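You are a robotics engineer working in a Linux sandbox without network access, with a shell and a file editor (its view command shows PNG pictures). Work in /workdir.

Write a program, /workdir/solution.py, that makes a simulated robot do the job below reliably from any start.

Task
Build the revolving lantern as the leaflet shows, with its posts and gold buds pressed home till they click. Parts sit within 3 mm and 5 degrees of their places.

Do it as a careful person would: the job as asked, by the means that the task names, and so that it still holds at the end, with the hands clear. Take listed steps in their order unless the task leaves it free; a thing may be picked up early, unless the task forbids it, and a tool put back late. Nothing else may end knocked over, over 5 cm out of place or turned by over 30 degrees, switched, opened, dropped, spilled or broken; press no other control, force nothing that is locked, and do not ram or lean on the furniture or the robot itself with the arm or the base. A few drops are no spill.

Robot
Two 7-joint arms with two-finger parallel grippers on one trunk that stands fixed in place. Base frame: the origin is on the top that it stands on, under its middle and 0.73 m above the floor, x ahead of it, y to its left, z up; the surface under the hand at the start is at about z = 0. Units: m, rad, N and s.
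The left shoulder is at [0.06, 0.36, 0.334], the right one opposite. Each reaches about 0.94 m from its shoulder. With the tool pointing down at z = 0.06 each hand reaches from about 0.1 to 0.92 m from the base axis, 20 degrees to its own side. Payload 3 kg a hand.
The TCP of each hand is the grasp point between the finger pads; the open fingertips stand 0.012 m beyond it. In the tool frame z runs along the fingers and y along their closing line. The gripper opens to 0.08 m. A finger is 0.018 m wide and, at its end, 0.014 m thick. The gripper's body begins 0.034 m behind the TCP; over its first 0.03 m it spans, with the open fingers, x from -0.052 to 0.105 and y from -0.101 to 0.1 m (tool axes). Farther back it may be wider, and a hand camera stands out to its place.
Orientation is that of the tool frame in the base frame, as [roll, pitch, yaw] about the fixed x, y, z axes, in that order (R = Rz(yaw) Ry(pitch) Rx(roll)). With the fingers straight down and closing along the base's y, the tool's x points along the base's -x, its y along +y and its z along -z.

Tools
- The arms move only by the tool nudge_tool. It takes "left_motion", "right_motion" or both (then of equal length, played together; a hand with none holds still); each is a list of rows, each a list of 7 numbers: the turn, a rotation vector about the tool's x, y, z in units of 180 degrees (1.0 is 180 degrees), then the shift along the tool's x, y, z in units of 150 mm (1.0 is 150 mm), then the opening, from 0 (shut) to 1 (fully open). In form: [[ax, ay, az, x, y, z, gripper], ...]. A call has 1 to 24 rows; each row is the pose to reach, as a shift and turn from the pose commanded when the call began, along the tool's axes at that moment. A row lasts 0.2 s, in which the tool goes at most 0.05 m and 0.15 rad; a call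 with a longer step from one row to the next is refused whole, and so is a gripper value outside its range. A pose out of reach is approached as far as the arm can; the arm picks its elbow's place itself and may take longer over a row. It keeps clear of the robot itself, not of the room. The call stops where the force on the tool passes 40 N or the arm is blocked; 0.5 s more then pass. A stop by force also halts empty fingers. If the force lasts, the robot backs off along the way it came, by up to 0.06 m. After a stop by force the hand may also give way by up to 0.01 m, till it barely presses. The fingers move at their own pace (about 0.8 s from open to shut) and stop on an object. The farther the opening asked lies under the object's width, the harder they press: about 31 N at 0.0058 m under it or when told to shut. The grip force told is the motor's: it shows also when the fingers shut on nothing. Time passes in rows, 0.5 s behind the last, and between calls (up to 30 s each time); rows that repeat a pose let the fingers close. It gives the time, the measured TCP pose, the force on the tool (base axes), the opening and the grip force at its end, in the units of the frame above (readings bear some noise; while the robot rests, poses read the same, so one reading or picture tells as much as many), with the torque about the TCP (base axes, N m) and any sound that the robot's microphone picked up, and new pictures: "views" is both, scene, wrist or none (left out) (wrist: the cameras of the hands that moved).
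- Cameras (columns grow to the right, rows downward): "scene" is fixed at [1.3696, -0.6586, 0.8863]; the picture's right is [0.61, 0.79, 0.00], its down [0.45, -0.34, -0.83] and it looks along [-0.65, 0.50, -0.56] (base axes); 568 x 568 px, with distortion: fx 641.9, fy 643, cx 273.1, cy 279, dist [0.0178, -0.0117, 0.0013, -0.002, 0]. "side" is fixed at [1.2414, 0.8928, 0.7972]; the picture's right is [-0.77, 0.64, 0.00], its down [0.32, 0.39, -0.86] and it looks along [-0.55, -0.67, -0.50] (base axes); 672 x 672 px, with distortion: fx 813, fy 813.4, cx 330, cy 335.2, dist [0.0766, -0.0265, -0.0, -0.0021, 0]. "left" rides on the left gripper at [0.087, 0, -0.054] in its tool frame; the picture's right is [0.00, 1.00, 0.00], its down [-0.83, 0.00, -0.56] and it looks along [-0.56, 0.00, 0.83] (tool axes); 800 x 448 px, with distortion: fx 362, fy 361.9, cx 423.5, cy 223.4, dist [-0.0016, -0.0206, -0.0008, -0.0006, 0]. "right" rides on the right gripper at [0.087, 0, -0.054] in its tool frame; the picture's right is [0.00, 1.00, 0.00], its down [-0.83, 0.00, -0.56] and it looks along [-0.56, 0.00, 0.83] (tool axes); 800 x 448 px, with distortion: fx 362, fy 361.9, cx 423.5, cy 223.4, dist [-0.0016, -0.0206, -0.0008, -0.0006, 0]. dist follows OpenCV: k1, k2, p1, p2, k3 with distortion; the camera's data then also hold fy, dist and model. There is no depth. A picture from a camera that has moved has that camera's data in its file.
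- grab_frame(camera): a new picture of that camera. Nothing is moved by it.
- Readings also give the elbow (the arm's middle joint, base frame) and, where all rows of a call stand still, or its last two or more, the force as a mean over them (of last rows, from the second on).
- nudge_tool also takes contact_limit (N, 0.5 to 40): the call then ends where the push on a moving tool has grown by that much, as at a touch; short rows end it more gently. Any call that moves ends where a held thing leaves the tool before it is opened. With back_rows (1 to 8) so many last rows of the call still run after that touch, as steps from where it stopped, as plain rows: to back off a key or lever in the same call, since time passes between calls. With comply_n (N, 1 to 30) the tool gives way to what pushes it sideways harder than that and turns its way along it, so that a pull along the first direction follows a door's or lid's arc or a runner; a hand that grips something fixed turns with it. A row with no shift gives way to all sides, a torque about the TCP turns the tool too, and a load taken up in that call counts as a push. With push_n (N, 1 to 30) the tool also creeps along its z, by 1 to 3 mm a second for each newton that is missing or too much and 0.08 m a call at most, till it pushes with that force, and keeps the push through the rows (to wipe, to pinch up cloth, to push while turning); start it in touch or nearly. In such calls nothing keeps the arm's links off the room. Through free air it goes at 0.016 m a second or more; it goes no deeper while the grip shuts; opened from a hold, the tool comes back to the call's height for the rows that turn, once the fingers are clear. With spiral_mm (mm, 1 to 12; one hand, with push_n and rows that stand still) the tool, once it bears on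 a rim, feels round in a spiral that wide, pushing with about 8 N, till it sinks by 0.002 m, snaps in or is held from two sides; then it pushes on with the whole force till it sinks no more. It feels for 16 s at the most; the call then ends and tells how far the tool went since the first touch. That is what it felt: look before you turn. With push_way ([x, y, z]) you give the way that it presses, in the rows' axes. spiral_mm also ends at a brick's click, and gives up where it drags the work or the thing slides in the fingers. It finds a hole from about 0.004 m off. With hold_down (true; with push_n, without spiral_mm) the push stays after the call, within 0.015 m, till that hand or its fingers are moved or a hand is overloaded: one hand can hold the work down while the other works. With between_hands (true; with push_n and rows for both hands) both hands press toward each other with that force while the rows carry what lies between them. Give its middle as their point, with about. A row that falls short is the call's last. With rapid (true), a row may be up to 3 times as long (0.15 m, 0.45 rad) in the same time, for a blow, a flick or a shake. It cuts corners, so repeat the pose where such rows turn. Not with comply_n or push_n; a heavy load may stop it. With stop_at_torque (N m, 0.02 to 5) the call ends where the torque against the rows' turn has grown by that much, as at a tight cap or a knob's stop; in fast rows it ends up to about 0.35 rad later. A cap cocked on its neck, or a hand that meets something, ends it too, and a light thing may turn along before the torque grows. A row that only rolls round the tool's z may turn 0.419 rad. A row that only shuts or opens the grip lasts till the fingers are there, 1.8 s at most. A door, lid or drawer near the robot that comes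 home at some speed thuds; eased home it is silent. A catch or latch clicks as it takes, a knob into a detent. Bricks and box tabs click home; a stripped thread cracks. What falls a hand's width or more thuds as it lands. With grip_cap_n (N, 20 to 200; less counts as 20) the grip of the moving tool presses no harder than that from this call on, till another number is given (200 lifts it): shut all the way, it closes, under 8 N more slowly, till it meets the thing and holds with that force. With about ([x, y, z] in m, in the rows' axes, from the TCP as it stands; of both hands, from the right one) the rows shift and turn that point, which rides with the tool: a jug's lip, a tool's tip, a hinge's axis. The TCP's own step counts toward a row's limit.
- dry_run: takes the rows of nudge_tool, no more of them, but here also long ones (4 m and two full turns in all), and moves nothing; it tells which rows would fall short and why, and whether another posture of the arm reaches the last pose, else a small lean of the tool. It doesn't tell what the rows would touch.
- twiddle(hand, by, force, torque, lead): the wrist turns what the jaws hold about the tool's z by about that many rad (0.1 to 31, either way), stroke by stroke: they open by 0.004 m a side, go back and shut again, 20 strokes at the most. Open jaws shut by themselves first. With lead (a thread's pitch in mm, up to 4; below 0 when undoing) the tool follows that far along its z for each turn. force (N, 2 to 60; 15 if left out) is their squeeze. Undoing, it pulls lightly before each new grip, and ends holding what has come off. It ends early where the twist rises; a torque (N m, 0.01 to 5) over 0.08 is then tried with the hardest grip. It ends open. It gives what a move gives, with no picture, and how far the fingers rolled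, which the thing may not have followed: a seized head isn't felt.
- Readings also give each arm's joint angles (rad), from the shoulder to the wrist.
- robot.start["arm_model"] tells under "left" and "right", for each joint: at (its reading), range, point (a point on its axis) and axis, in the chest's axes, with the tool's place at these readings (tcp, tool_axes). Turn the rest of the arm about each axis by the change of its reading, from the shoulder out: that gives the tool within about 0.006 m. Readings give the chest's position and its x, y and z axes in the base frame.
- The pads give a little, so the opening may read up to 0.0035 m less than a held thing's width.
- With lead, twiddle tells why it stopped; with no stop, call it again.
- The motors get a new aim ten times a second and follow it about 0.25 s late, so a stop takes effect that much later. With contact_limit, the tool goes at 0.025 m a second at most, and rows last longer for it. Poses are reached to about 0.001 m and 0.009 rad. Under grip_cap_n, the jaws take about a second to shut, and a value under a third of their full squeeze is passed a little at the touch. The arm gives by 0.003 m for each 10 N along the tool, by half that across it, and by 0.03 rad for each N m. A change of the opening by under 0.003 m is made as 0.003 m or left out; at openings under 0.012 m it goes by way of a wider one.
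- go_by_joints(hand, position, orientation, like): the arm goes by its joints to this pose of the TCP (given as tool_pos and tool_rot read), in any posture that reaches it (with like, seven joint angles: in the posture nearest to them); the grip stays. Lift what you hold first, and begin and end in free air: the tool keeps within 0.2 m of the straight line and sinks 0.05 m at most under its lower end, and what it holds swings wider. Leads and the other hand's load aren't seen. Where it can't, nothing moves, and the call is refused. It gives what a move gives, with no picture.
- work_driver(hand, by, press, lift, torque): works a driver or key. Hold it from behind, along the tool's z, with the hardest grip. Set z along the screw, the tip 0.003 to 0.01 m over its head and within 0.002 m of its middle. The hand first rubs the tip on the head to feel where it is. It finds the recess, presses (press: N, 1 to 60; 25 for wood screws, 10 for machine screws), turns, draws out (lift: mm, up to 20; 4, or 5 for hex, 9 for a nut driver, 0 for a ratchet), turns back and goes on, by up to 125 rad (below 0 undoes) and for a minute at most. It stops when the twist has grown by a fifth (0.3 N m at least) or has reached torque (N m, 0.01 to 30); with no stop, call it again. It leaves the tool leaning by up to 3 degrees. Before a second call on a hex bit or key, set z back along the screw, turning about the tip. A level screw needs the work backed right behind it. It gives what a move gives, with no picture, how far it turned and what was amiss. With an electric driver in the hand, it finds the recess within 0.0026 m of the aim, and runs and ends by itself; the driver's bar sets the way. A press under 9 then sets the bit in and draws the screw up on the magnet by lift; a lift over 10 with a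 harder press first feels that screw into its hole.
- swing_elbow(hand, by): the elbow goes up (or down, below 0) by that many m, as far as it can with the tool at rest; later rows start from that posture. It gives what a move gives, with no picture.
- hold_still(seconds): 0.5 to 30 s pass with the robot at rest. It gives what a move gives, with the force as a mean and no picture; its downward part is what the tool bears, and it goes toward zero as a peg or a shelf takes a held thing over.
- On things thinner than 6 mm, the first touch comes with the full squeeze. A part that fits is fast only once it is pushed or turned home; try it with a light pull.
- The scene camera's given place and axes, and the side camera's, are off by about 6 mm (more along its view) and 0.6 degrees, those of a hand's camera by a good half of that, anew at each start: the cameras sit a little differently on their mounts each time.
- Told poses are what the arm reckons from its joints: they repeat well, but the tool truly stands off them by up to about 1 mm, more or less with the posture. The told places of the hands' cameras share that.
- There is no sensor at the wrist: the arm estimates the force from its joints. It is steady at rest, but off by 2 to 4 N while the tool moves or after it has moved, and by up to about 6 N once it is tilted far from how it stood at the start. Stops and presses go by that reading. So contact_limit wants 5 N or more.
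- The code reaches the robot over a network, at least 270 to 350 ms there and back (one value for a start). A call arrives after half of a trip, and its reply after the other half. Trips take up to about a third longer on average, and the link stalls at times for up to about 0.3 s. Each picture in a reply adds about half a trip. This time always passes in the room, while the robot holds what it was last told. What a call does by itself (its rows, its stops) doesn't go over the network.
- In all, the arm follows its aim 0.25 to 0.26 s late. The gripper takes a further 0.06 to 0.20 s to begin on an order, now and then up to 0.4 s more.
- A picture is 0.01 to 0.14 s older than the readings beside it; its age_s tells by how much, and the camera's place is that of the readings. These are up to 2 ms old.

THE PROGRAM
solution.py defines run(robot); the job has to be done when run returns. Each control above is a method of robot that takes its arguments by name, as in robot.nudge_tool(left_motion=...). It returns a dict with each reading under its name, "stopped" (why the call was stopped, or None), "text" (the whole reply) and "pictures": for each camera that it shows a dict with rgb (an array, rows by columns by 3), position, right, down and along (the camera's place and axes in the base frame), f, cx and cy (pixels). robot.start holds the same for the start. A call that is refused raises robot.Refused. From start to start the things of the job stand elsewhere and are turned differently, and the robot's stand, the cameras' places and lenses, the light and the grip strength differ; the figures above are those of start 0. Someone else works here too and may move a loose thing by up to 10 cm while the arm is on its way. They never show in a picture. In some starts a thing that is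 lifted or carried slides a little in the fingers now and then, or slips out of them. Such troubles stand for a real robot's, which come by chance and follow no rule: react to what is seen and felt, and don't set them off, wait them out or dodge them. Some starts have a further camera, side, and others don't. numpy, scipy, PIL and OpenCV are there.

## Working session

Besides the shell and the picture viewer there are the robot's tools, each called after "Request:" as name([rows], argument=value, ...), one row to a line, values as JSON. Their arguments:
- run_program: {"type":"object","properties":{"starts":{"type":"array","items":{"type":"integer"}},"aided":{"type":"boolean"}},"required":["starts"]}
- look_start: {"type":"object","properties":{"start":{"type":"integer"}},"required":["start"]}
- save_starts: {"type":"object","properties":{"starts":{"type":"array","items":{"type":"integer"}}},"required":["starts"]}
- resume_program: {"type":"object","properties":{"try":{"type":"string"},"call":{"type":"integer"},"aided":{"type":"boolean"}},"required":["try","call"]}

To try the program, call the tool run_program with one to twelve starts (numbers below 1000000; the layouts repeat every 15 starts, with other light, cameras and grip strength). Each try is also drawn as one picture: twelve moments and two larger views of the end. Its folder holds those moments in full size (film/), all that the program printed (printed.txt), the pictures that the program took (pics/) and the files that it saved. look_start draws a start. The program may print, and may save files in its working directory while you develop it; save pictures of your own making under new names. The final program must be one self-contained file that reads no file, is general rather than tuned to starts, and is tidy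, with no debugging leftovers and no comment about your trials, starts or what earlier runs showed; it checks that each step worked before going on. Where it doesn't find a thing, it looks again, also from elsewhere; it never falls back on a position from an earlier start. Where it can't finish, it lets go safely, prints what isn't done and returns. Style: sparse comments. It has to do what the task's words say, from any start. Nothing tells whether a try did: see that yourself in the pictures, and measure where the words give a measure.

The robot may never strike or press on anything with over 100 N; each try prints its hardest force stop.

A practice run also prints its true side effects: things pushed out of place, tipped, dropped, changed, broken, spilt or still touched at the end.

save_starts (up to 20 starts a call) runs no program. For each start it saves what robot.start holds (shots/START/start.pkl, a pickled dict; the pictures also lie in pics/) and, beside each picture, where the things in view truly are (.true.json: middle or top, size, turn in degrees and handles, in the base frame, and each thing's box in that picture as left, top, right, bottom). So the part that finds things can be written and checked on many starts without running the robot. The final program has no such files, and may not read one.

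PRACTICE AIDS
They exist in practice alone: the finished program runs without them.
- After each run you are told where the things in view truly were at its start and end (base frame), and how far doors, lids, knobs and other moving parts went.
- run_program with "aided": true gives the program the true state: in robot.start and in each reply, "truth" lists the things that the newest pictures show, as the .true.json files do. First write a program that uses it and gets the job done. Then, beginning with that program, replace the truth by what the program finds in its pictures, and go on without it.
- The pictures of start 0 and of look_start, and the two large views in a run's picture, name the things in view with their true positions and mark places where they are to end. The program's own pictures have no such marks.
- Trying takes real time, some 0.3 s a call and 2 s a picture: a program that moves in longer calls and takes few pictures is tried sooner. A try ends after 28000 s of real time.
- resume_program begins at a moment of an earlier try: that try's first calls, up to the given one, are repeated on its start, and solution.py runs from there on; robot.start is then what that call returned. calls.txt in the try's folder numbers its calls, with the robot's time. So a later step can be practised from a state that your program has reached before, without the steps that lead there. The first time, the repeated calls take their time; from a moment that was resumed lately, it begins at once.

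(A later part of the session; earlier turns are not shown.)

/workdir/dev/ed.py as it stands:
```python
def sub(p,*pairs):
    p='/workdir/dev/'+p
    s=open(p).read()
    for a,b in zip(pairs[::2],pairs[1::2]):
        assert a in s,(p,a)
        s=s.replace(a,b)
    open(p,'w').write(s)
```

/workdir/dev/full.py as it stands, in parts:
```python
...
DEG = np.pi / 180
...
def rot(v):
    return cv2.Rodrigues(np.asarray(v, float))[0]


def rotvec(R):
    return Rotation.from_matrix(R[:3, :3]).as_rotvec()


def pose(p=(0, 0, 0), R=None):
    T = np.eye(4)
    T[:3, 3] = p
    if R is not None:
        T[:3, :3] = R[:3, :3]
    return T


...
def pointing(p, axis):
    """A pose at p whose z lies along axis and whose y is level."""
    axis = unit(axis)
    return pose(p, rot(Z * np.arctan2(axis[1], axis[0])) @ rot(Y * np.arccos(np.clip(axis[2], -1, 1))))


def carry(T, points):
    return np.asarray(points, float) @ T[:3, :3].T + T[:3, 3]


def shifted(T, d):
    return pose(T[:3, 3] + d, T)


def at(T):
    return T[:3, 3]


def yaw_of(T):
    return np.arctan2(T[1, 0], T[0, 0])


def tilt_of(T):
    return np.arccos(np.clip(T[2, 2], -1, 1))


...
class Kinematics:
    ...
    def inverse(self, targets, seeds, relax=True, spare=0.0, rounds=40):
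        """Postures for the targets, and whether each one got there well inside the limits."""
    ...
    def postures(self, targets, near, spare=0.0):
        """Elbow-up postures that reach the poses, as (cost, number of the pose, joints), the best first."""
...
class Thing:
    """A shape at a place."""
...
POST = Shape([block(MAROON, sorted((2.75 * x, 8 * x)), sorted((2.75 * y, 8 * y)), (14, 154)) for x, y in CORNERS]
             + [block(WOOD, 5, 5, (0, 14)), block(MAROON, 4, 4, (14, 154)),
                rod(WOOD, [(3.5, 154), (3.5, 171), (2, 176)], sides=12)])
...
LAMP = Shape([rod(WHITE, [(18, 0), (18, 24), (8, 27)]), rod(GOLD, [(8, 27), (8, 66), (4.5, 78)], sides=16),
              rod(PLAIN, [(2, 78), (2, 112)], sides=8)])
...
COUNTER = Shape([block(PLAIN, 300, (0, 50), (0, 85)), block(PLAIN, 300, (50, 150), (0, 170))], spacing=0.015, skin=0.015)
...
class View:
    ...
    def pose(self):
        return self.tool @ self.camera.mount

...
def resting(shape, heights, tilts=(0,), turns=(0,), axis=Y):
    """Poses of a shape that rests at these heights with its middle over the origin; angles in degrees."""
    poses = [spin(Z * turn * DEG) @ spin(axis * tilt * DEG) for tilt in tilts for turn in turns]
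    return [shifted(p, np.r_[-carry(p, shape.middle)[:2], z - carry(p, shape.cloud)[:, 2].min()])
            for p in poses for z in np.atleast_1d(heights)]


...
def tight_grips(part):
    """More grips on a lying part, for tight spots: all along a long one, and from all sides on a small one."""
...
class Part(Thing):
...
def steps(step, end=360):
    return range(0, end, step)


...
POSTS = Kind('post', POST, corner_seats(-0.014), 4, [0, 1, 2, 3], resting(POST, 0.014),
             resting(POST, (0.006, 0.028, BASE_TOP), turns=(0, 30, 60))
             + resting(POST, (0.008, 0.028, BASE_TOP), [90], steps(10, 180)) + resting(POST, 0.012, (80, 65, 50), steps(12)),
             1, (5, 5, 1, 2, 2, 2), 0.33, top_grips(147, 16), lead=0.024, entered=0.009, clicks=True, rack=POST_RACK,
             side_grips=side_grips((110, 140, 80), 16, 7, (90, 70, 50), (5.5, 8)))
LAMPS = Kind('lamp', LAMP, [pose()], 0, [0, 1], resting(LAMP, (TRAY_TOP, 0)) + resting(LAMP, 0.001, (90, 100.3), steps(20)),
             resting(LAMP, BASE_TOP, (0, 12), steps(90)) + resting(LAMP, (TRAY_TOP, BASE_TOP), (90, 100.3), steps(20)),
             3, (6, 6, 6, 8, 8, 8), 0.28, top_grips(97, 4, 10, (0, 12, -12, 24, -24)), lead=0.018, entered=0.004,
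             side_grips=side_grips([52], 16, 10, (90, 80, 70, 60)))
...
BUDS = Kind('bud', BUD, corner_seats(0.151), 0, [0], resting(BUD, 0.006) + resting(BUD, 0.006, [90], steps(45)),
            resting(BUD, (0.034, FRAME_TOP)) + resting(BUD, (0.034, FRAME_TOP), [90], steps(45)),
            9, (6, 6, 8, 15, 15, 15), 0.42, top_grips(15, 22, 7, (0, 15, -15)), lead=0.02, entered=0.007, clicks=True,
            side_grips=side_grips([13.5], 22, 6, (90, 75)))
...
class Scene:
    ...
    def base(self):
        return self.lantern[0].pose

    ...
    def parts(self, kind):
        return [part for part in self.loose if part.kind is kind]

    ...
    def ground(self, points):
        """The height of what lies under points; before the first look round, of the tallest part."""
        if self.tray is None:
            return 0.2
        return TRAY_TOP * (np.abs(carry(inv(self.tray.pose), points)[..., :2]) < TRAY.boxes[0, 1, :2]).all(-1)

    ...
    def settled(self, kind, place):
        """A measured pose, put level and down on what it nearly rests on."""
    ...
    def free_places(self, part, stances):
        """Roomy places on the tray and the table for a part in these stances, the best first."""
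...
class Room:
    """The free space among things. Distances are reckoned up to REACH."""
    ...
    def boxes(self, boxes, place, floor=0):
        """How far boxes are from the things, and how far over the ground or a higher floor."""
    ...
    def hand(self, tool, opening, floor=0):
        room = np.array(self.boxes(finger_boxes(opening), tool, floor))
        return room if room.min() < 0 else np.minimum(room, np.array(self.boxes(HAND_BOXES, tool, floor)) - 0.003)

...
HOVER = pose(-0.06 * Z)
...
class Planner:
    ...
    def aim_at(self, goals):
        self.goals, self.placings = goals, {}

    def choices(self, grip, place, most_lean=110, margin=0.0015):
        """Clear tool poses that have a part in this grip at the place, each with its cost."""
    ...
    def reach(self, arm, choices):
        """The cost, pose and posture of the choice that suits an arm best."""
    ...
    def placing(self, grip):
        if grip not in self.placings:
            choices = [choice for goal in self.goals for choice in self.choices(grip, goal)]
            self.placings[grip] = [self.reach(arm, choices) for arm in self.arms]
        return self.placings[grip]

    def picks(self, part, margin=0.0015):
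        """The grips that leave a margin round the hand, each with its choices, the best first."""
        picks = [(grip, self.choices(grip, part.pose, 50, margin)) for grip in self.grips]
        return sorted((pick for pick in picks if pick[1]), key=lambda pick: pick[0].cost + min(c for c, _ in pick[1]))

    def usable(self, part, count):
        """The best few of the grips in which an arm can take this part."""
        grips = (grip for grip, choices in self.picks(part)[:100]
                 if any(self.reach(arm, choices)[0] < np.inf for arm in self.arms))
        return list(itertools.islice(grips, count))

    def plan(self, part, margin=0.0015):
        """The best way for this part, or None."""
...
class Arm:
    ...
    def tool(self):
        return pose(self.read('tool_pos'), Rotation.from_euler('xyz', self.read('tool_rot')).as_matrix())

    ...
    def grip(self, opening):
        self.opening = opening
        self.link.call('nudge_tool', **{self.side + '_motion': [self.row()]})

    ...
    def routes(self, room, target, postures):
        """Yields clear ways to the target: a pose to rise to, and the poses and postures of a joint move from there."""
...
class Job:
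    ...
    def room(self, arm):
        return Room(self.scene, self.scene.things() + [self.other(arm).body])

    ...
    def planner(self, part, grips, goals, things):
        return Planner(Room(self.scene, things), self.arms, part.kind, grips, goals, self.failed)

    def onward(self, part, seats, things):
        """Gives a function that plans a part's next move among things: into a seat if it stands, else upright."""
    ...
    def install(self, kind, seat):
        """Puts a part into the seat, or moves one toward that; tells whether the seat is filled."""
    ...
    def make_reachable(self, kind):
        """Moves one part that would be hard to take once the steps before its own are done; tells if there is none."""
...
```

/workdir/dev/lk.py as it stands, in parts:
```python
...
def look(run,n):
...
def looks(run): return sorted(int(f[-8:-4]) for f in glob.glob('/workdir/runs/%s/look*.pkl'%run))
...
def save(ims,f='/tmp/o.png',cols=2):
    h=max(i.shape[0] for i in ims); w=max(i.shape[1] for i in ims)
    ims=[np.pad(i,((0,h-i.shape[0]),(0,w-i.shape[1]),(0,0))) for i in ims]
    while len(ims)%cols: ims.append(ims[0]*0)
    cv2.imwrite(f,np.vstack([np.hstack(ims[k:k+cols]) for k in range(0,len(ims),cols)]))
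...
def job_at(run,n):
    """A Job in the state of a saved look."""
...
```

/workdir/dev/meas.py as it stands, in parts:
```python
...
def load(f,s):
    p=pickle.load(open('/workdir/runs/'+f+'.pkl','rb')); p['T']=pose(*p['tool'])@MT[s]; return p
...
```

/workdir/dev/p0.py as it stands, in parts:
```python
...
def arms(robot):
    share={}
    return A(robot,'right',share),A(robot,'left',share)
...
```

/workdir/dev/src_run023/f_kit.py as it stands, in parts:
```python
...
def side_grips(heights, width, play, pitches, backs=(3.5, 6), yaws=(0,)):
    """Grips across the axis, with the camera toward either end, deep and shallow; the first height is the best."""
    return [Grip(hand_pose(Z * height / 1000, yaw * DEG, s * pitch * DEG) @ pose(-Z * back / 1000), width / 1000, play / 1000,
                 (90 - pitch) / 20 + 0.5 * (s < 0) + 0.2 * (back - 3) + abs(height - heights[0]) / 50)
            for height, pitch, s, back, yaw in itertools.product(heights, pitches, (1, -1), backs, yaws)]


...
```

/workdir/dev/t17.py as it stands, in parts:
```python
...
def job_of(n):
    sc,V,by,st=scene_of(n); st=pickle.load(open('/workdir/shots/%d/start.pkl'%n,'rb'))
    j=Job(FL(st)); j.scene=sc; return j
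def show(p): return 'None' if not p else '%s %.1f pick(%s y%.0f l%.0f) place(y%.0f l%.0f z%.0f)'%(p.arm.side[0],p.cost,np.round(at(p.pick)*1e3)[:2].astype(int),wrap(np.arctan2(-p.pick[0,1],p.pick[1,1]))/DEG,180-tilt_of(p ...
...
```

```bash
cd /workdir/dev; cat > t44.py <<'EOF'
from lk import *
np.set_printoptions(precision=2,suppress=True,linewidth=200)
j=job_at('023_start1083',73); sc=j.scene
part=sc.parts(LAMPS)[0]; print(at(part.pose)*1e3, part.pose[:3,2], tilt_of(part.pose)/DEG, part.bottom)
things=sc.things(part)
pl=j.planner(part,[*LAMPS.side_grips,*tight_grips(part)],[],things)
P=pl.picks(part); print(len(P))
for g,ch in P[:14]:
    print(np.round(at(g.pose)*1e3), round(g.cost,2), [(round(c,1), round(180-tilt_of(t)/DEG)) for c,t in ch], [pl.reach(a,ch)[0] for a in j.arms])
print(len(pl.usable(part,8)))
stances = resting(LAMP, 0, [tilt_of(part.pose) / DEG], steps(45))
F=sc.free_places(part,stances); print(len(F),[np.round(carry(f,LAMP.middle)*1e3) for f in F[:10]])
print([ (t.shape is COUNTER, at(t.pose)) for t in sc.fixed], sc.table)
ims=[look('023_start1083',n)[1][0].rgb[...,::-1] for n in (50,67,69)]
save(ims)
EOF
python3 t44.py
```

```text
[ 507.2  -482.58   22.11] [-0.69  0.7  -0.18] 100.3 0.0
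16
[ 4.  0. 52.] 0.1 [(np.float64(0.7), 10)] [inf, np.float64(1.5421306720571863)]
[ 6.  0. 52.] 0.6 [(np.float64(0.7), 10)] [inf, np.float64(1.5147720882910347)]
[-4.  0. 52.] 0.6 [(np.float64(0.7), 10)] [inf, np.float64(1.4925320222221843)]
[ 4.  0. 38.] 0.1 [(np.float64(1.3), 10)] [inf, np.float64(2.1281779568638797)]
[ 4.  0. 60.] 0.54 [(np.float64(0.9), 10)] [inf, np.float64(1.8089994810152186)]
[-6.  0. 52.] 1.1 [(np.float64(0.7), 10)] [inf, np.float64(1.4743641968429768)]
[-4.  0. 38.] 0.6 [(np.float64(1.3), 10)] [inf, np.float64(2.1522439895358274)]
[ 6.  0. 38.] 0.6 [(np.float64(1.3), 10)] [inf, np.float64(2.1263876263291905)]
[ 6.  0. 60.] 1.04 [(np.float64(0.9), 10)] [inf, np.float64(1.8022822412579627)]
[-4.  0. 60.] 1.04 [(np.float64(0.9), 10)] [inf, np.float64(1.7018513671844089)]
[-6.  0. 38.] 1.1 [(np.float64(1.3), 10)] [inf, np.float64(2.1555443561320686)]
[-6.  0. 60.] 1.54 [(np.float64(0.9), 10)] [inf, np.float64(1.7061759821381264)]
[-3.  0. 13.] 1.5 [(np.float64(3.5), 28)] [inf, inf]
[-6.  0. 14.] 2.0 [(np.float64(3.5), 28)] [inf, np.float64(4.3819329142331425)]
8
85 [array([ 471., -444.,   12.]), array([ 471., -444.,   12.]), array([ 411., -444.,   12.]), array([ 411., -444.,   12.]), array([ 531., -444.,   12.]), array([ 531., -444.,   12.]), array([ 471., -444.,   12.]), array([ 351., -444.,   12.]), array([ 351., -444.,   12.]), array([ 351., -424.,   12.])]
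[(False, array([0.48, 0.06, 0.01])), (False, array([0.29, 0.06, 0.  ])), (True, array([ 0.48, -0.55,  0.01])), (False, array([ 0.55, -0.15,  0.02])), (False, array([ 0.55, -0.32,  0.01])), (False, array([ 0.55, -0.26,  0.01])), (False, array([ 0.55, -0.21,  0.01])), (False, array([ 0.41, -0.32,  0.02])), (False, array([ 0.41, -0.21,  0.02])), (False, array([ 0.41, -0.26,  0.02])), (False, array([ 0.41, -0.15,  0.02]))] [[ 0.14 -0.59]
 [ 0.7   0.63]]
```

View /tmp/o.png

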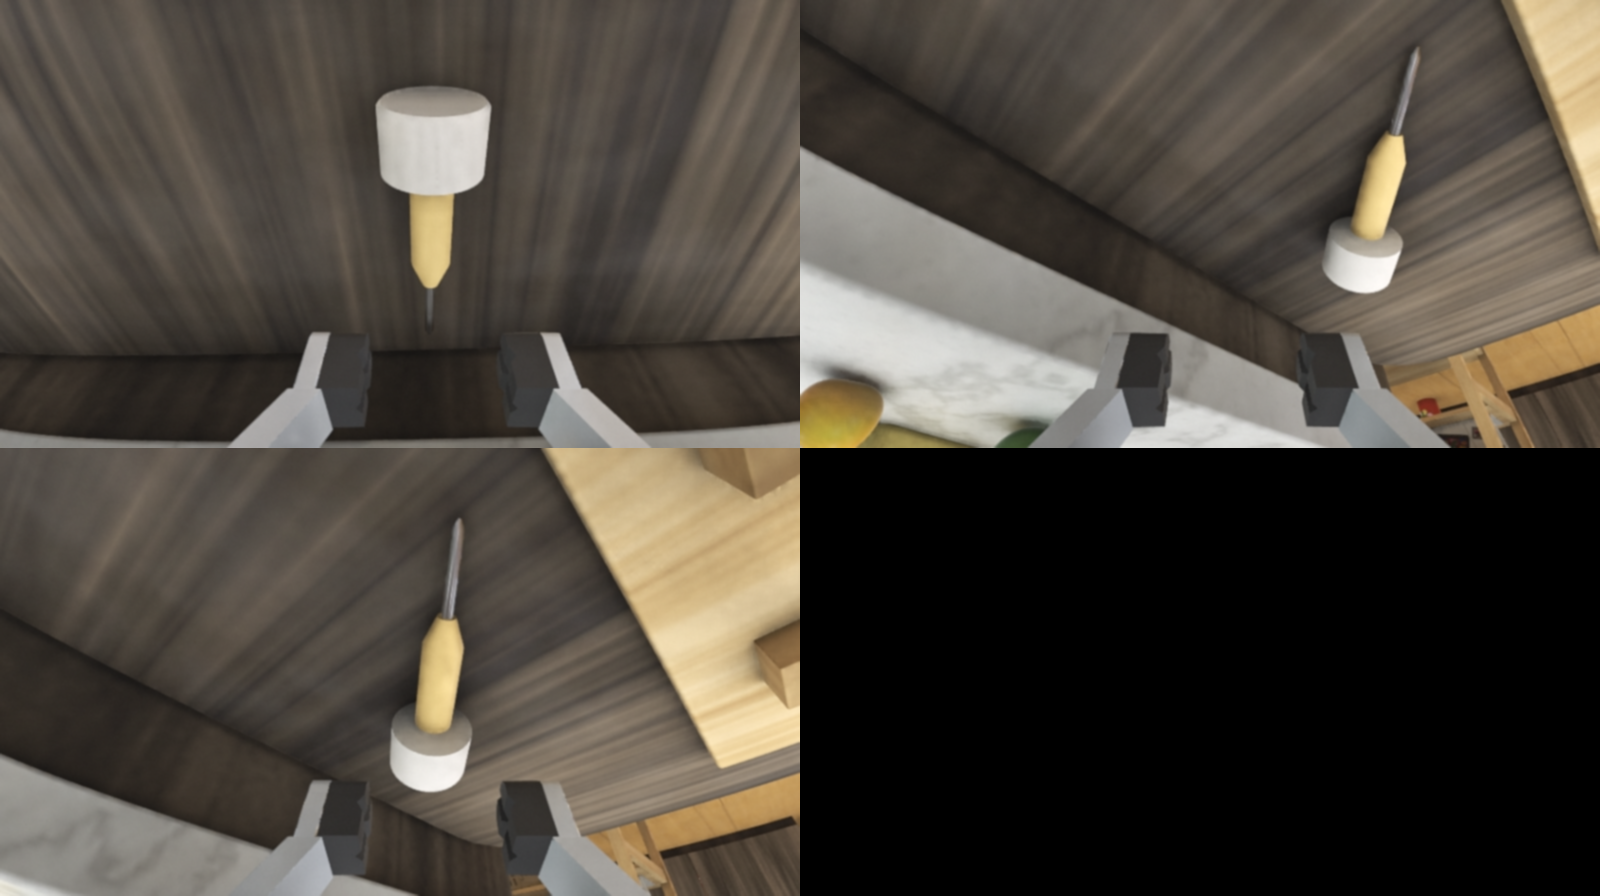

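```bash
cd /workdir/dev; cat > t44.py <<'EOF'
from lk import *
import time
np.set_printoptions(precision=2,suppress=True,linewidth=200)
j=job_at('023_start1083',73); sc=j.scene
part=sc.parts(LAMPS)[0]; kind=LAMPS
things=sc.things(part)
now=j.onward(part,[],things)
st=now.__closure__[1].cell_contents if hasattr(now.__closure__[1].cell_contents,'goals') else None
for c in now.__closure__: print(len(c.cell_contents.goals),[np.round(at(g)*1e3) for g in c.cell_contents.goals])
stander=max((c.cell_contents for c in now.__closure__),key=lambda p:len(p.goals))
for g in kind.side_grips: print(np.round(at(g.pose)*1e3),round(180-tilt_of(g.pose)/DEG),round(g.cost,2),[round(c[0],1) for c in stander.placing(g)], [round(c,1) for c,t in stander.choices(g,part.pose,50)])
stances = resting(LAMP, 0, [tilt_of(part.pose) / DEG], steps(45))
mover=j.planner(part,[*LAMPS.side_grips,*tight_grips(part)],[],things); mover.grips=mover.usable(part,8)
for f in sc.free_places(part,stances):
    mover.aim_at([f]); p=mover.plan(part)
    print(np.round(carry(f,LAMP.middle)*1e3),round(yaw_of(pointing((0,0,0),f[:3,2]))/DEG),bool(p),bool(now(Part(kind,f),.004)),bool(now(Part(kind,f))),end=' | ')
EOF
python3 t44.py
```

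```text
0 []
12 [array([535.,  55.,  40.]), array([475., 115.,  40.]), array([415.,  56.,  40.]), array([475.,  -5.,  40.]), array([590., 436.,  12.]), array([550., 316.,  12.]), array([550., 376.,  12.]), array([511., 256.,  12.]), array([ 471., -444.,    0.]), array([ 411., -444.,    0.]), array([ 531., -444.,    0.]), array([ 351., -444.,    0.])]
[ 4.  0. 52.] 90 0.1 [inf, inf] [np.float64(0.7)]
[ 6.  0. 52.] 90 0.6 [inf, inf] [np.float64(0.7)]
[-4.  0. 52.] 90 0.6 [inf, inf] [np.float64(0.7)]
[-6.  0. 52.] 90 1.1 [inf, inf] [np.float64(0.7)]
[ 3.  0. 53.] 80 0.6 [np.float64(3.0), np.float64(3.6)] []
[ 6.  0. 53.] 80 1.1 [np.float64(3.0), np.float64(3.6)] []
[-3.  0. 53.] 80 1.1 [inf, inf] []
[-6.  0. 53.] 80 1.6 [inf, inf] []
[ 3.  0. 53.] 70 1.1 [np.float64(2.6), np.float64(3.1)] []
[ 6.  0. 54.] 70 1.6 [np.float64(2.6), np.float64(3.1)] []
[-3.  0. 53.] 70 1.6 [inf, inf] []
[-6.  0. 54.] 70 2.1 [inf, inf] []
[ 3.  0. 54.] 60 1.6 [np.float64(2.4), np.float64(2.5)] []
[ 5.  0. 55.] 60 2.1 [np.float64(2.3), np.float64(2.4)] []
[-3.  0. 54.] 60 2.1 [np.float64(3.9), np.float64(3.3)] []
[-5.  0. 55.] 60 2.6 [np.float64(3.4), np.float64(3.3)] []
[ 471. -444.   12.] 180 False False False | [ 471. -444.   12.] 0 False False False | [ 411. -444.   12.] 180 False False False | [ 411. -444.   12.] 0 False False False | [ 531. -444.   12.] 180 False False False | [ 531. -444.   12.] 0 False False False | [ 471. -444.   12.] 45 True False False | [ 351. -444.   12.] 180 False False False | [ 351. -444.   12.] 0 False False False | [ 351. -424.   12.] -45 False False False | [ 591. -444.   12.] 180 False False False | [ 591. -444.   12.] 45 False False False | [ 591. -424.   12.] -135 False False False | [ 531. -424.   12.] -45 False False False | [ 351. -444.   12.] 135 True False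 False | [ 471. -444.   12.] -135 True False False | [ 471. -444.   12.] -45 True False False | [ 531. -444.   12.] 135 True False False | [ 471. -464.   12.] 135 False False False | [ 531. -444.   12.] -135 True False False | [ 411. -444.   12.] -135 True False False | [ 411. -444.   12.] -45 False False False | [ 411. -464.   12.] 135 False False False | [ 411. -464.   12.] 45 False False False | [ 531. -464.   12.] 45 False False False | [ 351. -444.   12.] -135 True False False | [ 591. -444.   12.] -45 False False False | [ 591. -464.   12.] 135 False False False | [ 351. -464.   12.] 45 False False False | [ 471. -444.   12.] -90 True False False | [ 531. -444.   12.] -90 True False False | [ 411. -444.   12.] -90 True False False | [ 611. -444.   12.] 90 False False False | [ 351. -444.   12.] -90 True False False | [ 591. -444.   12.] -90 False False False | [ 491. -444.   12.] 90 True False False | [ 591. -104.   24.] 135 False False False | [ 411. -444.   12.] 90 True False False | [551. -84.  24.] 180 False False False | [551. -84.  24.] 0 False False False | [ 591. -104.   24.] 90 False False False | [590. 416.  24.] 135 False True True | [391. -84.  24.] 180 False False False | [570. 396.  24.] 45 False True True | [590. 436.  24.] -135 False True True | [570. 436.  24.] -45 False True True | [ 551. -464.   12.] 90 False False False | [550. 316.  24.] 90 False False False | [451. -84.  24.] 0 False False False | [550. 356.  24.] -90 False True True | [ 351. -444.   12.] 90 True False False | [550. 376.  24.] 90 False True True | [471. -84.  24.] 180 False False False | [351. -24.  24.] -90 False False False | [391. -84.  24.] 0 False False False | [531. 276.  24.] 45 True False False | [531. 276.  24.] -135 False True True | [571. -84.  24.] -45 True False False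 | [490. 536.  12.] 0 False True True | [550. 536.  12.] 0 False True True | [350. 536.  12.] 180 False True True | [590. 536.  12.] 180 False True True | [550. 416.  24.] -90 False True True | [391. -84.  24.] 135 False False False | [351. -64.  24.] 90 False False False | [591. -44.  24.] -135 False False False | [371. -64.  24.] -45 False False False | [571. -64.  24.] 45 False False False | [591. -44.  24.] -90 True False False | [491. 276.  24.] 0 False False False | [531. -84.  24.] -135 False True True | [590. 416.  24.] 90 False False False | [491. 236.  24.] -90 False False False | [551. 176.  24.] 0 False False False | [351. 176.  24.] -90 False False False | [430. 536.  12.] 0 False True True | [370. 536.  12.] 0 False True True | [470. 536.  12.] 180 False True True | [410. 536.  12.] 180 False True True | [530. 536.  12.] 180 False True True | [351.  -4.  24.] 90 False False False | [491. 216.  24.] 90 False False False | [351.  96.  24.] 90 False False False | [351. 116.  24.] -90 False False False | [351.  36.  24.] -90 False False False | 
```

```bash
cd /workdir/dev; cat t35.py; cat t17.py; nproc
```

```text
# planning for a fallen part at random places
from t17 import *
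name,seed,count=sys.argv[1],int(sys.argv[2]),int(sys.argv[3]); rng=np.random.default_rng(seed)
kind=next(k for k in STEPS if name in k.name)
ims=[]
for trial in range(count):
    n=int(rng.integers(15)); j=job_of(n); sc=j.scene; t0=time.time()
    for k in STEPS[:STEPS.index(kind)+1]:
        m=len(k.seats) if k is not kind else int(rng.integers(len(k.seats)))
        for seat in k.seats[:m]: sc.loose.remove(sc.parts(k)[0]); sc.lantern.append(Thing(k.shape,sc.base@seat))
    for p in sc.parts(kind)[1:]: sc.loose.remove(p)
    part=sc.parts(kind)[0]; room=Room(sc,sc.things(part,sc.tray)); seat=kind.seats[m]
    while True:
        c=at(sc.base)+[rng.uniform(-.14,.14),rng.uniform(-.35,.25),0]; c[2]=0
        P=shifted(resting(kind.shape,TRAY_TOP+1e-4,[100.3 if kind is LAMPS else 90],[rng.uniform(0,360)],X if 'screen' in name else Y)[0],c); cl=carry(P,kind.shape.cloud)
        if room.boxes(kind.shape.boxes,shifted(P,Z*.004))[0]>0.001 and cl[:,0].min()>.325 and cl[:,0].max()<.66: break
    part.pose=P; s='%d seat%d (%.0f %.0f) ax%.0f:'%(n,m,*(c-at(sc.base))[:2]*1e3,np.arctan2(P[1,2],P[0,2])/DEG); L=[]
    def shift(plan): L.append('S '+show(plan)); plan.part.pose=sc.settled(plan.part.kind,plan.place@inv(plan.grip.pose))
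    def insert(plan,seat): L.append('I '+show(plan)+' h%.0f'%(at(plan.grip.pose)[2]*1e3))
    j.shift,j.insert=shift,insert
    try:
        for _ in range(4):
            if j.install(kind,seat): break
    except Trouble as t: 
        L.append('FAIL'); th=sc.things(part); pl=j.planner(part,[*kind.side_grips] if not part.stands else kind.grips,[],th); pk=pl.picks(part)
        L.append('picks %d reach %d'%(len(pk),sum(any(pl.reach(a,c)[0]<np.inf for a in j.arms) for g,c in pk)))
        im=np.full((330,500,3),255,np.uint8)
        for t in sc.things():
            c=t.cloud; c=c[np.argsort(c[:,2])]; uv=((c[:,[1,0]]-[at(sc.base)[1]-.5,.15])*500).astype(int); ok=(uv>=0).all(1)&(uv<[500,330]).all(1)
            im[uv[ok,1],uv[ok,0]]=(0,0,255) if t is part else np.c_[220-c[ok,2]*900,220-c[ok,2]*900,220-c[ok,2]*900].clip(0,255)
        cv2.putText(im,s[:9]+L[-1],(3,325),0,.5,(0,0,0)); ims.append(im)
    print(s,' | '.join(L),'t%.0f'%(time.time()-t0),flush=True)
from lk import save
if ims: save(ims[:9],'/tmp/o%s.png'%name,3)
# offline planner test
from t15 import *
class FL:
    def __init__(s,st): s.start=st
def job_of(n):
    sc,V,by,st=scene_of(n); st=pickle.load(open('/workdir/shots/%d/start.pkl'%n,'rb'))
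    j=Job(FL(st)); j.scene=sc; return j
def show(p): return 'None' if not p else '%s %.1f pick(%s y%.0f l%.0f) place(y%.0f l%.0f z%.0f)'%(p.arm.side[0],p.cost,np.round(at(p.pick)*1e3)[:2].astype(int),wrap(np.arctan2(-p.pick[0,1],p.pick[1,1]))/DEG,180-tilt_of(p.pick)/DEG,wrap(np.arctan2(-p.place[0,1],p.place[1,1]))/DEG,180-tilt_of(p.place)/DEG,at(p.place)[2]*1e3)
if __name__=='__main__':
  for n in map(int,sys.argv[1:]):
    j=job_of(n); sc=j.scene; t0=time.time(); print('== layout',n)
    def shift(plan):
        print('  shift',plan.part.kind.name,show(plan),np.round(at(plan.place@inv(plan.grip.pose))*1e3)); plan.part.pose=sc.settled(plan.part.kind,plan.place@inv(plan.grip.pose))
    def insert(plan,seat):
        if plan.part.kind in (BUDS,LAMPS): print('  ins',plan.part.kind.name,show(plan))
        sc.loose.remove(plan.part); sc.lantern.append(Thing(plan.part.shape,sc.base@seat))
    j.shift,j.insert=shift,insert; j.survey=lambda:None; j.free_hands=lambda:sys.exit(str([(p.kind.name,np.round(p.middle*1e3).tolist(),np.round(p.pose[:3,2],2).tolist()) for p in sc.loose]))
    try: j.build()
    except (Trouble,SystemExit) as t: print('FAIL',t)
    print('  t %.1f'%(time.time()-t0))
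2
```

```bash
cd /workdir/dev; cat > t45.py <<'EOF'
# lying lamp at random places near its start
from t17 import *
seed,count=int(sys.argv[1]),int(sys.argv[2]); rng=np.random.default_rng(seed); tip=np.random.default_rng(seed)
if len(sys.argv)>3: LAMPS.side_grips=eval(sys.argv[3])
ok=0
for trial in range(count):
    n=int(rng.integers(3,5)); j=job_of(n); sc=j.scene; t0=time.time()
    part=sc.parts(LAMPS)[0]; room=Room(sc,sc.things(part)); m0=part.middle
    while True:
        c=m0*(1,1,0)+[rng.uniform(-.07,.07),rng.uniform(-.05,.05),0]
        P=shifted(resting(LAMP,1e-4,[rng.choice([90,100.3])],[rng.uniform(0,360)])[0],c)
        if room.boxes(LAMP.boxes,shifted(P,Z*.004))[0]>0.005 and carry(P,LAMP.cloud)[:,1].min()>at(sc.base)[1]-.585: break
    part.pose=P; s='%d (%.0f %.0f) ax%.0f t%.0f:'%(n,*(c-at(sc.base))[:2]*1e3,np.arctan2(P[1,2],P[0,2])/DEG,tilt_of(P)/DEG); L=[]
    def shift(plan):
        p=plan.part; L.append('S '+show(plan).split(' pick')[0]+' h%.0f l%.0f'%(at(plan.grip.pose)[2]*1e3,180-tilt_of(plan.place)/DEG)); p.pose=sc.settled(p.kind,plan.place@inv(plan.grip.pose))
        if 85<tilt_of(p.pose)/DEG<95 and tip.random()<.5:
            m=p.middle; p.pose=shifted(resting(LAMP,float(sc.ground(m))+1e-4,[100.3],[np.arctan2(p.pose[1,2],p.pose[0,2])/DEG])[0],m*(1,1,0)); L.append('tip')
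    def insert(plan,seat): L.append('I')
    j.shift,j.insert=shift,insert
    for _ in range(5):
        if j.make_reachable(LAMPS): break
    for seat in POSTS.seats: sc.loose.remove(sc.parts(POSTS)[0]); sc.lantern.append(Thing(POST,sc.base@seat))
    L.append('posts')
    try:
        for _ in range(4):
            if j.install(LAMPS,LAMPS.seats[0]): ok+=1; break
    except Trouble as t: L.append('FAIL')
    print(s,' | '.join(L),'t%.0f'%(time.time()-t0),flush=True)
print(ok,'of',count)
EOF
export OMP_NUM_THREADS=1 OPENBLAS_NUM_THREADS=1; (timeout 560 python3 t45.py 1 14 > /tmp/a.txt 2>&1 &) ; timeout 560 python3 t45.py 1 14 "side_grips((52,60),16,8,(90,84,78,70,60))" > /tmp/b.txt 2>&1; sleep 15; cat /tmp/a.txt /tmp/b.txt
```

```text
3 (-10 -561) ax-18 t100: posts | FAIL t6
3 (-84 -493) ax147 t90: S r 11.1 h52 l0 | S r 7.6 h53 l80 | posts | I t18
4 (-36 -505) ax-166 t100: posts | FAIL t5
4 (70 -550) ax163 t90: posts | FAIL t5
4 (65 -552) ax-7 t90: posts | FAIL t5
3 (-8 -503) ax100 t90: S r 9.8 h38 l0 | S r 7.8 h54 l70 | posts | I t18
4 (-18 -483) ax42 t90: S r 15.1 h52 l0 | tip | S r 11.7 h12 l10 | S l 7.6 h53 l80 | posts | I t36
4 (47 -503) ax-30 t90: S r 13.1 h14 l18 | S l 6.9 h53 l80 | posts | I t16
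4 (-35 -527) ax22 t100: posts | FAIL t5
3 (-53 -490) ax94 t90: S r 10.1 h38 l0 | tip | posts | FAIL t44
4 (77 -529) ax-89 t100: S r 13.3 h13 l28 | S l 7.6 h53 l80 | posts | I t17
3 (-10 -561) ax-18 t100: posts | FAIL t6
3 (-84 -493) ax147 t90: S r 6.6 h52 l84 | posts | I t7
4 (-36 -505) ax-166 t100: posts | FAIL t5
4 (70 -550) ax163 t90: posts | FAIL t5
4 (65 -552) ax-7 t90: posts | FAIL t6
3 (-8 -503) ax100 t90: S r 6.1 h60 l90 | posts | I t7
4 (-18 -483) ax42 t90: S r 12.6 h52 l0 | S r 5.7 h60 l90 | posts | I t27
4 (47 -503) ax-30 t90: S r 11.8 h14 l18 | S l 5.7 h60 l84 | posts | I t23
4 (-35 -527) ax22 t100: posts | FAIL t5
3 (-53 -490) ax94 t90: S r 6.2 h60 l90 | posts | I t6
4 (77 -529) ax-89 t100: S r 12.0 h13 l28 | S l 6.2 h60 l90 | posts | I t20
4 (-19 -498) ax-77 t90: S r 10.0 h38 l0 | tip | S r 10.4 h12 l10 | S l 6.2 h60 l90 | posts | I t35
4 (-13 -500) ax29 t90: S r 11.0 h104 l0 | S r 5.6 h60 l90 | posts | I t24
3 (-23 -489) ax170 t100: S r 8.7 h60 l90 | posts | I t6
9 of 14
```

```bash
cd /workdir/dev; PYTHONPATH=. python3 -c "
from ed import sub
sub('src/f_kit.py','side_grips=side_grips([52], 16, 10, (90, 80, 70, 60)))','side_grips=side_grips((52, 60), 16, 8, (90, 84, 78, 70, 60)))')"; ./build.sh dev/dbg.py; grep -v -E "track_lan|nudge|track_load" ../runs/023_start1085/log.txt | sed -n '/ 40[0-9] /,$p' | cut -c1-190 | head -70; grep -E "shift bud" ../runs/023_start1085/log.txt | head -4
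```

```text
 402  870.2 104.0   insert -> share 0.46 moved [ 0.1 -0.   0. ] 0.0deg
 402  870.2 110.8 shift bud left cost 7.6 pick([350.  216.   28.9] y180 l15) place([474.6 126.2 205. ] y-90 l75)
 403  878.0 111.1   ! cross the left arm has no clear way
 403  878.0 111.4   ! cross the left arm has no clear way
 403  878.0 111.5   ! cross the left arm has no clear way
 408  890.4 111.7   track_part -> share 0.75 moved [-0.2 -0.  -0. ] 0.9deg ERR [-0.1 -0.1  0.1] tilt 90.0/90.0
 412  901.8 112.1   track_part -> share 0.74 moved [ 0.5 -0.  -0.1] 0.4deg ERR [ 0.5 -0.1  0.1] tilt 90.0/90.0
 412  901.8 112.2   ! shift there is no room round the bud
 412  901.8 112.2 free_hands 
 412  901.8 118.1 shift bud left cost 9.8 pick([350.4 215.9  28.9] y179 l15) place([474.6 126.2 205. ] y-90 l75)
 413  909.0 118.6   ! cross the left arm has no clear way
 413  909.0 119.0   ! cross the left arm has no clear way
 413  909.0 119.1   ! cross the left arm has no clear way
 415  914.3 119.2   track_part -> share 0.77 moved [-0.4 -0.1 -0. ] 0.5deg ERR [ 0.1 -0.2  0.1] tilt 90.0/90.0
 420  928.4 119.7   track_part -> share 0.75 moved [ 0.3  0.1 -0.2] 1.4deg ERR [ 0.4 -0.1  0.1] tilt 90.0/90.0
 420  928.4 119.7   ! shift there is no room round the bud
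 420  928.4 119.7 free_hands 
 420  928.4 134.9 shift bud left cost 12.0 pick([672.8 323.2  15. ] y-160 l0) place([590.  320.3  27. ] y-112 l0)
 426  956.9 135.2   track_part -> share 0.75 moved [ 1.4  0.  -0.1] 1.6deg ERR [1.1 0.3 0.1] tilt 90.0/90.0
 428  960.4 135.3   track_part -> share 0.81 moved [-0.2  0.1 -0.4] 0.4deg ERR [0.9 0.4 0.1] tilt 90.0/90.0
 440  985.4 136.4 insert bud left cost 8.8 pick([590.6 316.2  28.9] y180 l15) place([541.8 -18.8 205.8] y-105 l75)
 445  994.1 136.5   track_part -> share 0.63 moved [ 0.4 -1.3 -0.1] 1.9deg ERR [ 0.9 -0.2  0.1] tilt 90.0/90.0
 447  997.8 136.7   track_part -> share 0.60 moved [-0.6  0.5 -0.7] 0.3deg ERR [0.2 0.3 0.1] tilt 90.0/90.0
 464 1036.3 139.8   insert -> share 0.37 moved [-0.   0.  -0.1] 0.0deg
 464 1036.3 143.2 shift bud left cost 7.4 pick([350.3 215.9  28.9] y-180 l15) place([475.4 126.4 204.7] y-90 l75)
 465 1040.8 143.8   ! cross the left arm has no clear way
 465 1040.8 144.4   ! cross the left arm has no clear way
 465 1040.8 144.4   ! cross the left arm has no clear way
 469 1050.0 144.7   track_part -> share 0.74 moved [-0.   0.1 -0. ] 1.5deg ERR [ 0.3 -0.   0.1] tilt 90.0/90.0
 473 1061.4 145.2   track_part -> share 0.78 moved [ 0.2  0.1 -0.2] 0.7deg ERR [0.5 0.1 0.1] tilt 90.0/90.0
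 473 1061.4 145.2   ! shift there is no room round the bud
 473 1061.4 145.2 free_hands 
 473 1061.4 148.5 shift bud left cost 9.8 pick([350.5 216.1  28.9] y179 l15) place([475.4 126.4 204.7] y-90 l75)
 474 1066.1 149.0   ! cross the left arm has no clear way
 474 1066.1 149.5   ! cross the left arm has no clear way
 474 1066.1 149.5   ! cross the left arm has no clear way
 479 1077.7 149.8   track_part -> share 0.74 moved [-0.4  0.1 -0. ] 0.5deg ERR [0.2 0.2 0.1] tilt 90.0/90.0
 483 1089.1 150.4   track_part -> share 0.72 moved [ 0.2 -0.1 -0. ] 0.2deg ERR [0.4 0.1 0.1] tilt 90.0/90.0
 483 1089.1 150.4   ! shift there is no room round the bud
 483 1089.1 150.4 free_hands 
 483 1089.1 161.3 shift bud left cost 13.2 pick([356.4 216.4  27. ] y-20 l0) place([390.5 249.9  27. ] y-109 l0)
 488 1113.4 161.7   track_part -> share 0.82 moved [-0.5  1.  -0. ] 1.5deg ERR [-0.1  1.1  0.1] tilt 90.0/90.0
 490 1117.0 161.8   track_part -> share 0.80 moved [ 0.4 -0.6 -0.6] 0.2deg ERR [0.3 0.6 0.1] tilt 90.0/90.0
 502 1144.9 162.7 insert bud left cost 6.1 pick([389.9 253.7  29.1] y-90 l0) place([407.6 -19.5 204. ] y-90 l90)
 505 1149.8 162.8   track_part -> share 0.72 moved [ 2.4 -4.3  0. ] 16.3deg ERR [0.3 0.9 0.1] tilt 90.0/90.0
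 509 1156.5 162.9   track_part -> share 0.74 moved [-0.1  0.  -0.1] 1.7deg ERR [0.1 0.9 0.1] tilt 90.0/90.0
 509 1156.5 162.9   ! insert there is no room round the bud
 509 1156.5 162.9 free_hands 
 509 1156.5 163.5 insert bud left cost 8.3 pick([391.7 249.5  29.1] y-108 l0) place([407.6 -19.5 204. ] y-90 l90)
 515 1172.7 163.7   track_part -> share 0.77 moved [ 0.4 -0.5 -0. ] 0.2deg ERR [0.5 0.4 0.1] tilt 90.0/90.0
 519 1180.7 163.9   track_part -> share 0.78 moved [-0.4 -0.2 -0.5] 0.1deg ERR [0.1 0.2 0.1] tilt 90.0/90.0
 524 1189.5 164.0 park right
 537 1218.0 166.0   insert -> share 0.38 moved [ 0.1 -0.   0.2] 0.0deg
 537 1218.0 166.0 free_hands 
 537 1218.0 166.0 park left
 540 1224.0 166.1 park right
  44   76.3  28.8 shift bud left cost 13.6 pick([661.  196.2  15.9] y170 l15) place([585.  361.6  27.9] y-49 l15)
  63  142.3  44.0 shift bud left cost 11.3 pick([356.7  97.   29.1] y177 l0) place([351.7 215.9  29.1] y-180 l0)
 402  870.2 110.8 shift bud left cost 7.6 pick([350.  216.   28.9] y180 l15) place([474.6 126.2 205. ] y-90 l75)
 412  901.8 118.1 shift bud left cost 9.8 pick([350.4 215.9  28.9] y179 l15) place([474.6 126.2 205. ] y-90 l75)
```

```bash
cd /workdir/dev; cat > t40.py <<'EOF'
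from lk import *
np.set_printoptions(precision=2,suppress=True,linewidth=200)
for run,n in [('023_start1085',412),('023_start1085',473),('023_start1085',509),('023_start1084',150),('023_start1084',98)]:
    j=job_at(run,n)
    d=pickle.load(open('/workdir/runs/%s/look%04d.pkl'%(run,n),'rb'))
    side=d['views'][0][4]; tool=d['views'][0][2]; op=d['views'][0][3]
    arm=j.arms[side=='right']
    pick=tool@inv(HOVER)
    part=min(j.scene.loose,key=lambda p:np.linalg.norm(p.middle-at(pick)))
    room=Room(j.scene,j.scene.things(part))
    q=arm.model.inverse(pick[None],[arm.joints],relax=False)[0]
    print(run,n,side,part.kind.name,'open',round(op,4),'hand',room.hand(pick,op)*1e3,'arm',round(room.arm(arm.model,q)*1e3,1), 'q',np.round(q[0],2),'now',arm.joints)
    for c,_,qq in arm.model.postures([pick],arm.joints,0.1):
        w,g=arm.model.inverse(tool[None],[qq],relax=False)
        b=arm.model.inverse(pick[None],w,relax=False)[0]
        print('    ',round(c,2),np.round(qq,2),round(room.arm(arm.model,qq)*1e3,1),'hover',w[0],g,'back',b[0],round(room.arm(arm.model,b)*1e3,1), len(list(itertools.islice(arm.routes(j.room(arm),tool,[w[0]]),1))))
print(arm.model.low,arm.model.high)
EOF
python3 t40.py; sed -n 405,413p ../runs/023_start1085/calls.txt
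```

```text
023_start1085 412 left bud open 0.0342 hand [18.08  2.66] arm -39.8 q [-0.66 -1.47  2.04  2.86  2.12  1.11 -3.6 ] now [-0.61 -1.06  1.79  2.94  1.82  0.8  -3.64]
     1.33 [ 0.29  0.31  0.02  2.65 -2.3   0.1  -0.56] 55.6 hover [ 0.47  0.02 -0.22  2.87 -1.76  0.05 -1.17] [ True] back [ 0.38  0.31 -0.06  2.64 -2.35  0.08 -0.5 ] 49.8 1
023_start1085 473 left bud open 0.0342 hand [19.08  2.82] arm -36.8 q [-0.66 -1.47  2.04  2.86  2.12  1.11 -3.6 ] now [-0.62 -1.06  1.79  2.94  1.83  0.8  -3.64]
     1.33 [ 0.29  0.31  0.02  2.65 -2.3   0.1  -0.56] 55.9 hover [ 0.46  0.02 -0.22  2.87 -1.76  0.05 -1.17] [ True] back [ 0.38  0.31 -0.06  2.64 -2.35  0.08 -0.5 ] 50.3 1
023_start1085 509 left bud open 0.032 hand [27.   5.4] arm -3.3 q [-2.1  -0.35  2.66  2.74  1.05  0.18 -2.32] now [-1.54 -0.06  1.92  2.88  0.22  0.25 -1.69]
     0.89 [-0.22  0.31  0.33  2.76 -0.9   0.13 -0.87] 62.7 hover [-0.64  0.03  0.94  2.88 -0.09  0.24 -1.48] [ True] back [-0.26  0.32  0.36  2.76 -0.93  0.14 -0.84] 62.7 1
     1.02 [ 0.8   0.3  -0.28  2.77  0.84  0.11 -2.16] -0.8 hover [ 1.19  0.02 -0.85  2.88  0.08  0.24 -1.59] [ True] back [ 0.86  0.31 -0.33  2.76  0.9   0.13 -2.21] -1.4 1
     1.02 [ 0.5   0.28 -0.07  2.82  0.42  0.05 -1.85] 10.3 hover [ 0.76  0.02 -0.43  2.88  0.04  0.24 -1.56] [ True] back [ 0.56  0.28 -0.11  2.81  0.53  0.06 -1.93] 6.6 1
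023_start1084 150 left bud open 0.037 hand [0.25 8.23] arm 60.2 q [ 0.69  0.47 -0.06  2.35  0.09  0.32  1.29] now [ 0.7   0.31 -0.09  2.39  0.06  0.45  1.31]
     0.59 [ 0.69  0.47 -0.07  2.35  0.09  0.32  1.29] 60.1 hover [ 0.71  0.31 -0.1   2.39  0.07  0.45  1.31] [ True] back [ 0.7   0.47 -0.07  2.35  0.1   0.32  1.28] 60.4 1
023_start1084 98 left bud open 0.0359 hand [2.22 5.56] arm 66.9 q [ 0.56  0.49  0.04  2.33 -0.05  0.33 -1.44] now [ 0.55  0.33  0.05  2.37 -0.04  0.45 -1.45]
     0.53 [ 0.58  0.48  0.03  2.33 -0.03  0.33 -1.45] 60.9 hover [ 0.57  0.33  0.04  2.37 -0.02  0.45 -1.46] [ True] back [ 0.57  0.48  0.03  2.33 -0.04  0.33 -1.45] 66.2 1
[-2.86 -1.73 -2.86  0.1  -2.86 -0.58 -3.65] [2.86 1.73 2.86 3.04 2.86 3.12 2.08]
405 883.3 s go_by_joints
406 886.3 s go_by_joints
407 889.3 s nudge_tool
408 890.4 s nudge_tool
409 893.0 s nudge_tool
410 894.4 s go_by_joints
411 900.7 s nudge_tool
412 901.8 s nudge_tool
413 909.0 s nudge_tool
```

```bash
cd /workdir/dev; cat > t46.py <<'EOF'
from lk import *
np.set_printoptions(precision=2,suppress=True,linewidth=200)
for run,n0,n1 in [('023_start1085',408,412),('023_start1085',505,509)]:
    j=job_at(run,n0); arm=j.arms[0]; print('at aside',arm.joints,at(arm.aim))
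    d=pickle.load(open('/workdir/runs/%s/look%04d.pkl'%(run,n1),'rb')); tool=d['views'][0][2]; pick=tool@inv(HOVER)
    like=arm.model.postures([pick],arm.joints,0.1)[0][2]
    (own,wanted),good=arm.model.inverse(np.array([tool,tool]),[arm.joints,like],relax=False); print('own',own,'wanted',wanted,good)
    start,legs=next(arm.routes(j.room(arm),tool,[wanted])); print('start',at(start),[(at(T),q) for T,q in legs])
    T,q=legs[-1]; m=inv(T)@tool
    for s in np.linspace(0,1,9):
        q,g=arm.model.inverse((T@pose(s*at(m),rot(s*rotvec(m))))[None],[q],relax=False); q=q[0]; print('   ',q,g)
    print('actual',d['joints']['left'])
EOF
python3 t46.py
```

```text
at aside [ 0.9  -0.51 -0.26  2.98 -0.6   0.52 -1.98] [0.33 0.15 0.21]
own [ 0.31  0.02 -0.08  2.87 -1.75  0.05 -1.18] wanted [ 0.47  0.02 -0.22  2.87 -1.75  0.05 -1.17] [ True  True]
start [0.33 0.15 0.36] [(array([0.33, 0.22, 0.36]), array([ 0.86, -1.  , -0.27,  2.83, -0.43,  1.11, -2.32]))]
    [ 0.86 -1.   -0.27  2.83 -0.43  1.11 -2.32] [ True]
    [ 0.84 -0.97 -0.29  2.91 -0.46  1.01 -2.3 ] [ True]
    [ 0.82 -0.93 -0.31  2.97 -0.5   0.9  -2.28] [ True]
    [ 0.83 -0.87 -0.38  2.99 -0.6   0.8  -2.23] [False]
    [ 0.89 -0.79 -0.51  2.99 -0.76  0.7  -2.12] [False]
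    [ 0.96 -0.67 -0.66  2.99 -0.97  0.59 -1.99] [False]
    [ 1.03 -0.5  -0.78  2.99 -1.16  0.44 -1.84] [False]
    [ 1.04 -0.25 -0.82  2.99 -1.35  0.23 -1.64] [False]
    [ 1.05  0.04 -0.8   2.87 -1.76  0.03 -1.16] [ True]
actual [-0.61 -1.06  1.79  2.94  1.82  0.8  -3.64]
at aside [-0.88  0.11  1.09  2.68 -0.23  0.42 -1.15] [0.46 0.25 0.12]
own [-0.94  0.05  1.21  2.88 -0.19  0.25 -1.4 ] wanted [-0.64  0.03  0.94  2.88 -0.08  0.24 -1.48] [ True  True]
start [0.46 0.25 0.16] [(array([0.45, 0.23, 0.16]), array([-0.67, -0.18,  1.04,  2.69,  0.3 ,  0.57, -1.75]))]
    [-0.67 -0.18  1.04  2.69  0.3   0.57 -1.75] [ True]
    [-0.67 -0.17  1.05  2.71  0.3   0.53 -1.75] [ True]
    [-0.68 -0.15  1.06  2.74  0.29  0.49 -1.74] [ True]
    [-0.69 -0.14  1.07  2.76  0.28  0.46 -1.73] [ True]
    [-0.7  -0.11  1.08  2.79  0.25  0.42 -1.72] [ True]
    [-0.72 -0.09  1.09  2.81  0.22  0.37 -1.69] [ True]
    [-0.75 -0.05  1.11  2.84  0.16  0.33 -1.65] [ True]
    [-0.79 -0.01  1.12  2.86  0.05  0.29 -1.57] [ True]
    [-0.81  0.04  1.09  2.88 -0.13  0.25 -1.45] [ True]
actual [-1.54 -0.06  1.92  2.88  0.22  0.25 -1.69]
```

```bash
cd /workdir/dev; cat > t47.py <<'EOF'
from lk import *
run='023_start1086'
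for n in looks(run):
    if 428<n<456:
        sc,V,h,tr=look(run,n); print(n,[(t['centre'],t['yaw'],t.get('tilt')) for t in tr if 'bud' in t['name'] and t['centre'][2]<.1], [(np.round(p.middle*1e3),np.round(p.pose[:3,2],2)) for p in sc.parts(BUDS)])
save([look(run,n)[1][0].rgb[...,::-1] for n in (430,432)]+[look('023_start1084',n)[1][0].rgb[...,::-1] for n in (98,106)])
EOF
python3 t47.py; sed -n 430,440p ../runs/023_start1086/calls.txt
```

```text
430 [([0.589, 0.466, 0.023], -93.0, 90), ([0.629, 0.606, 0.011], -48.0, 90)] [(array([589., 465.,  23.]), array([ 1., -0.,  0.])), (array([630., 604.,  11.]), array([0.71, 0.71, 0.  ]))]
432 [([0.589, 0.466, 0.023], -93.0, 90), ([0.629, 0.606, 0.011], -48.0, 90)] [(array([589., 466.,  23.]), array([ 1.  , -0.06,  0.  ])), (array([630., 604.,  11.]), array([0.71, 0.71, 0.  ]))]
441 [([0.517, 0.509, 0.023], -174.0, 90), ([0.629, 0.606, 0.011], -48.0, 90)] [(array([630., 604.,  11.]), array([0.71, 0.71, 0.  ]))]
443 [([0.517, 0.509, 0.023], -174.0, 90), ([0.629, 0.606, 0.011], -48.0, 90)] [(array([630., 604.,  11.]), array([0.71, 0.71, 0.  ]))]
445 [([0.517, 0.509, 0.023], -174.0, 90), ([0.629, 0.606, 0.011], -48.0, 90)] [(array([630., 604.,  11.]), array([0.71, 0.71, 0.  ]))]
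447 [([0.517, 0.509, 0.023], -174.0, 90), ([0.629, 0.606, 0.011], -48.0, 90)] [(array([630., 604.,  11.]), array([0.71, 0.71, 0.  ]))]
449 [([0.517, 0.509, 0.023], -174.0, 90), ([0.629, 0.606, 0.011], -48.0, 90)] [(array([630., 604.,  11.]), array([0.71, 0.71, 0.  ]))]
453 [([0.517, 0.509, 0.023], -174.0, 90), ([0.629, 0.606, 0.011], -48.0, 90)] [(array([630., 604.,  11.]), array([0.71, 0.71, 0.  ])), (array([516., 509.,  23.]), array([ 0.11, -0.99,  0.  ]))]
455 [([0.517, 0.509, 0.023], -174.0, 90), ([0.629, 0.606, 0.011], -48.0, 90)] [(array([628., 606.,  11.]), array([0.77, 0.64, 0.  ])), (array([516., 509.,  23.]), array([ 0.11, -0.99,  0.  ]))]
430 961.5 s nudge_tool
431 964.1 s nudge_tool
432 965.1 s nudge_tool
433 966.8 s nudge_tool
434 969.1 s nudge_tool
435 970.6 s nudge_tool
436 972.0 s nudge_tool
437 974.1 s nudge_tool
438 975.7 s nudge_tool
439 977.2 s nudge_tool
440 983.9 s go_by_joints
```

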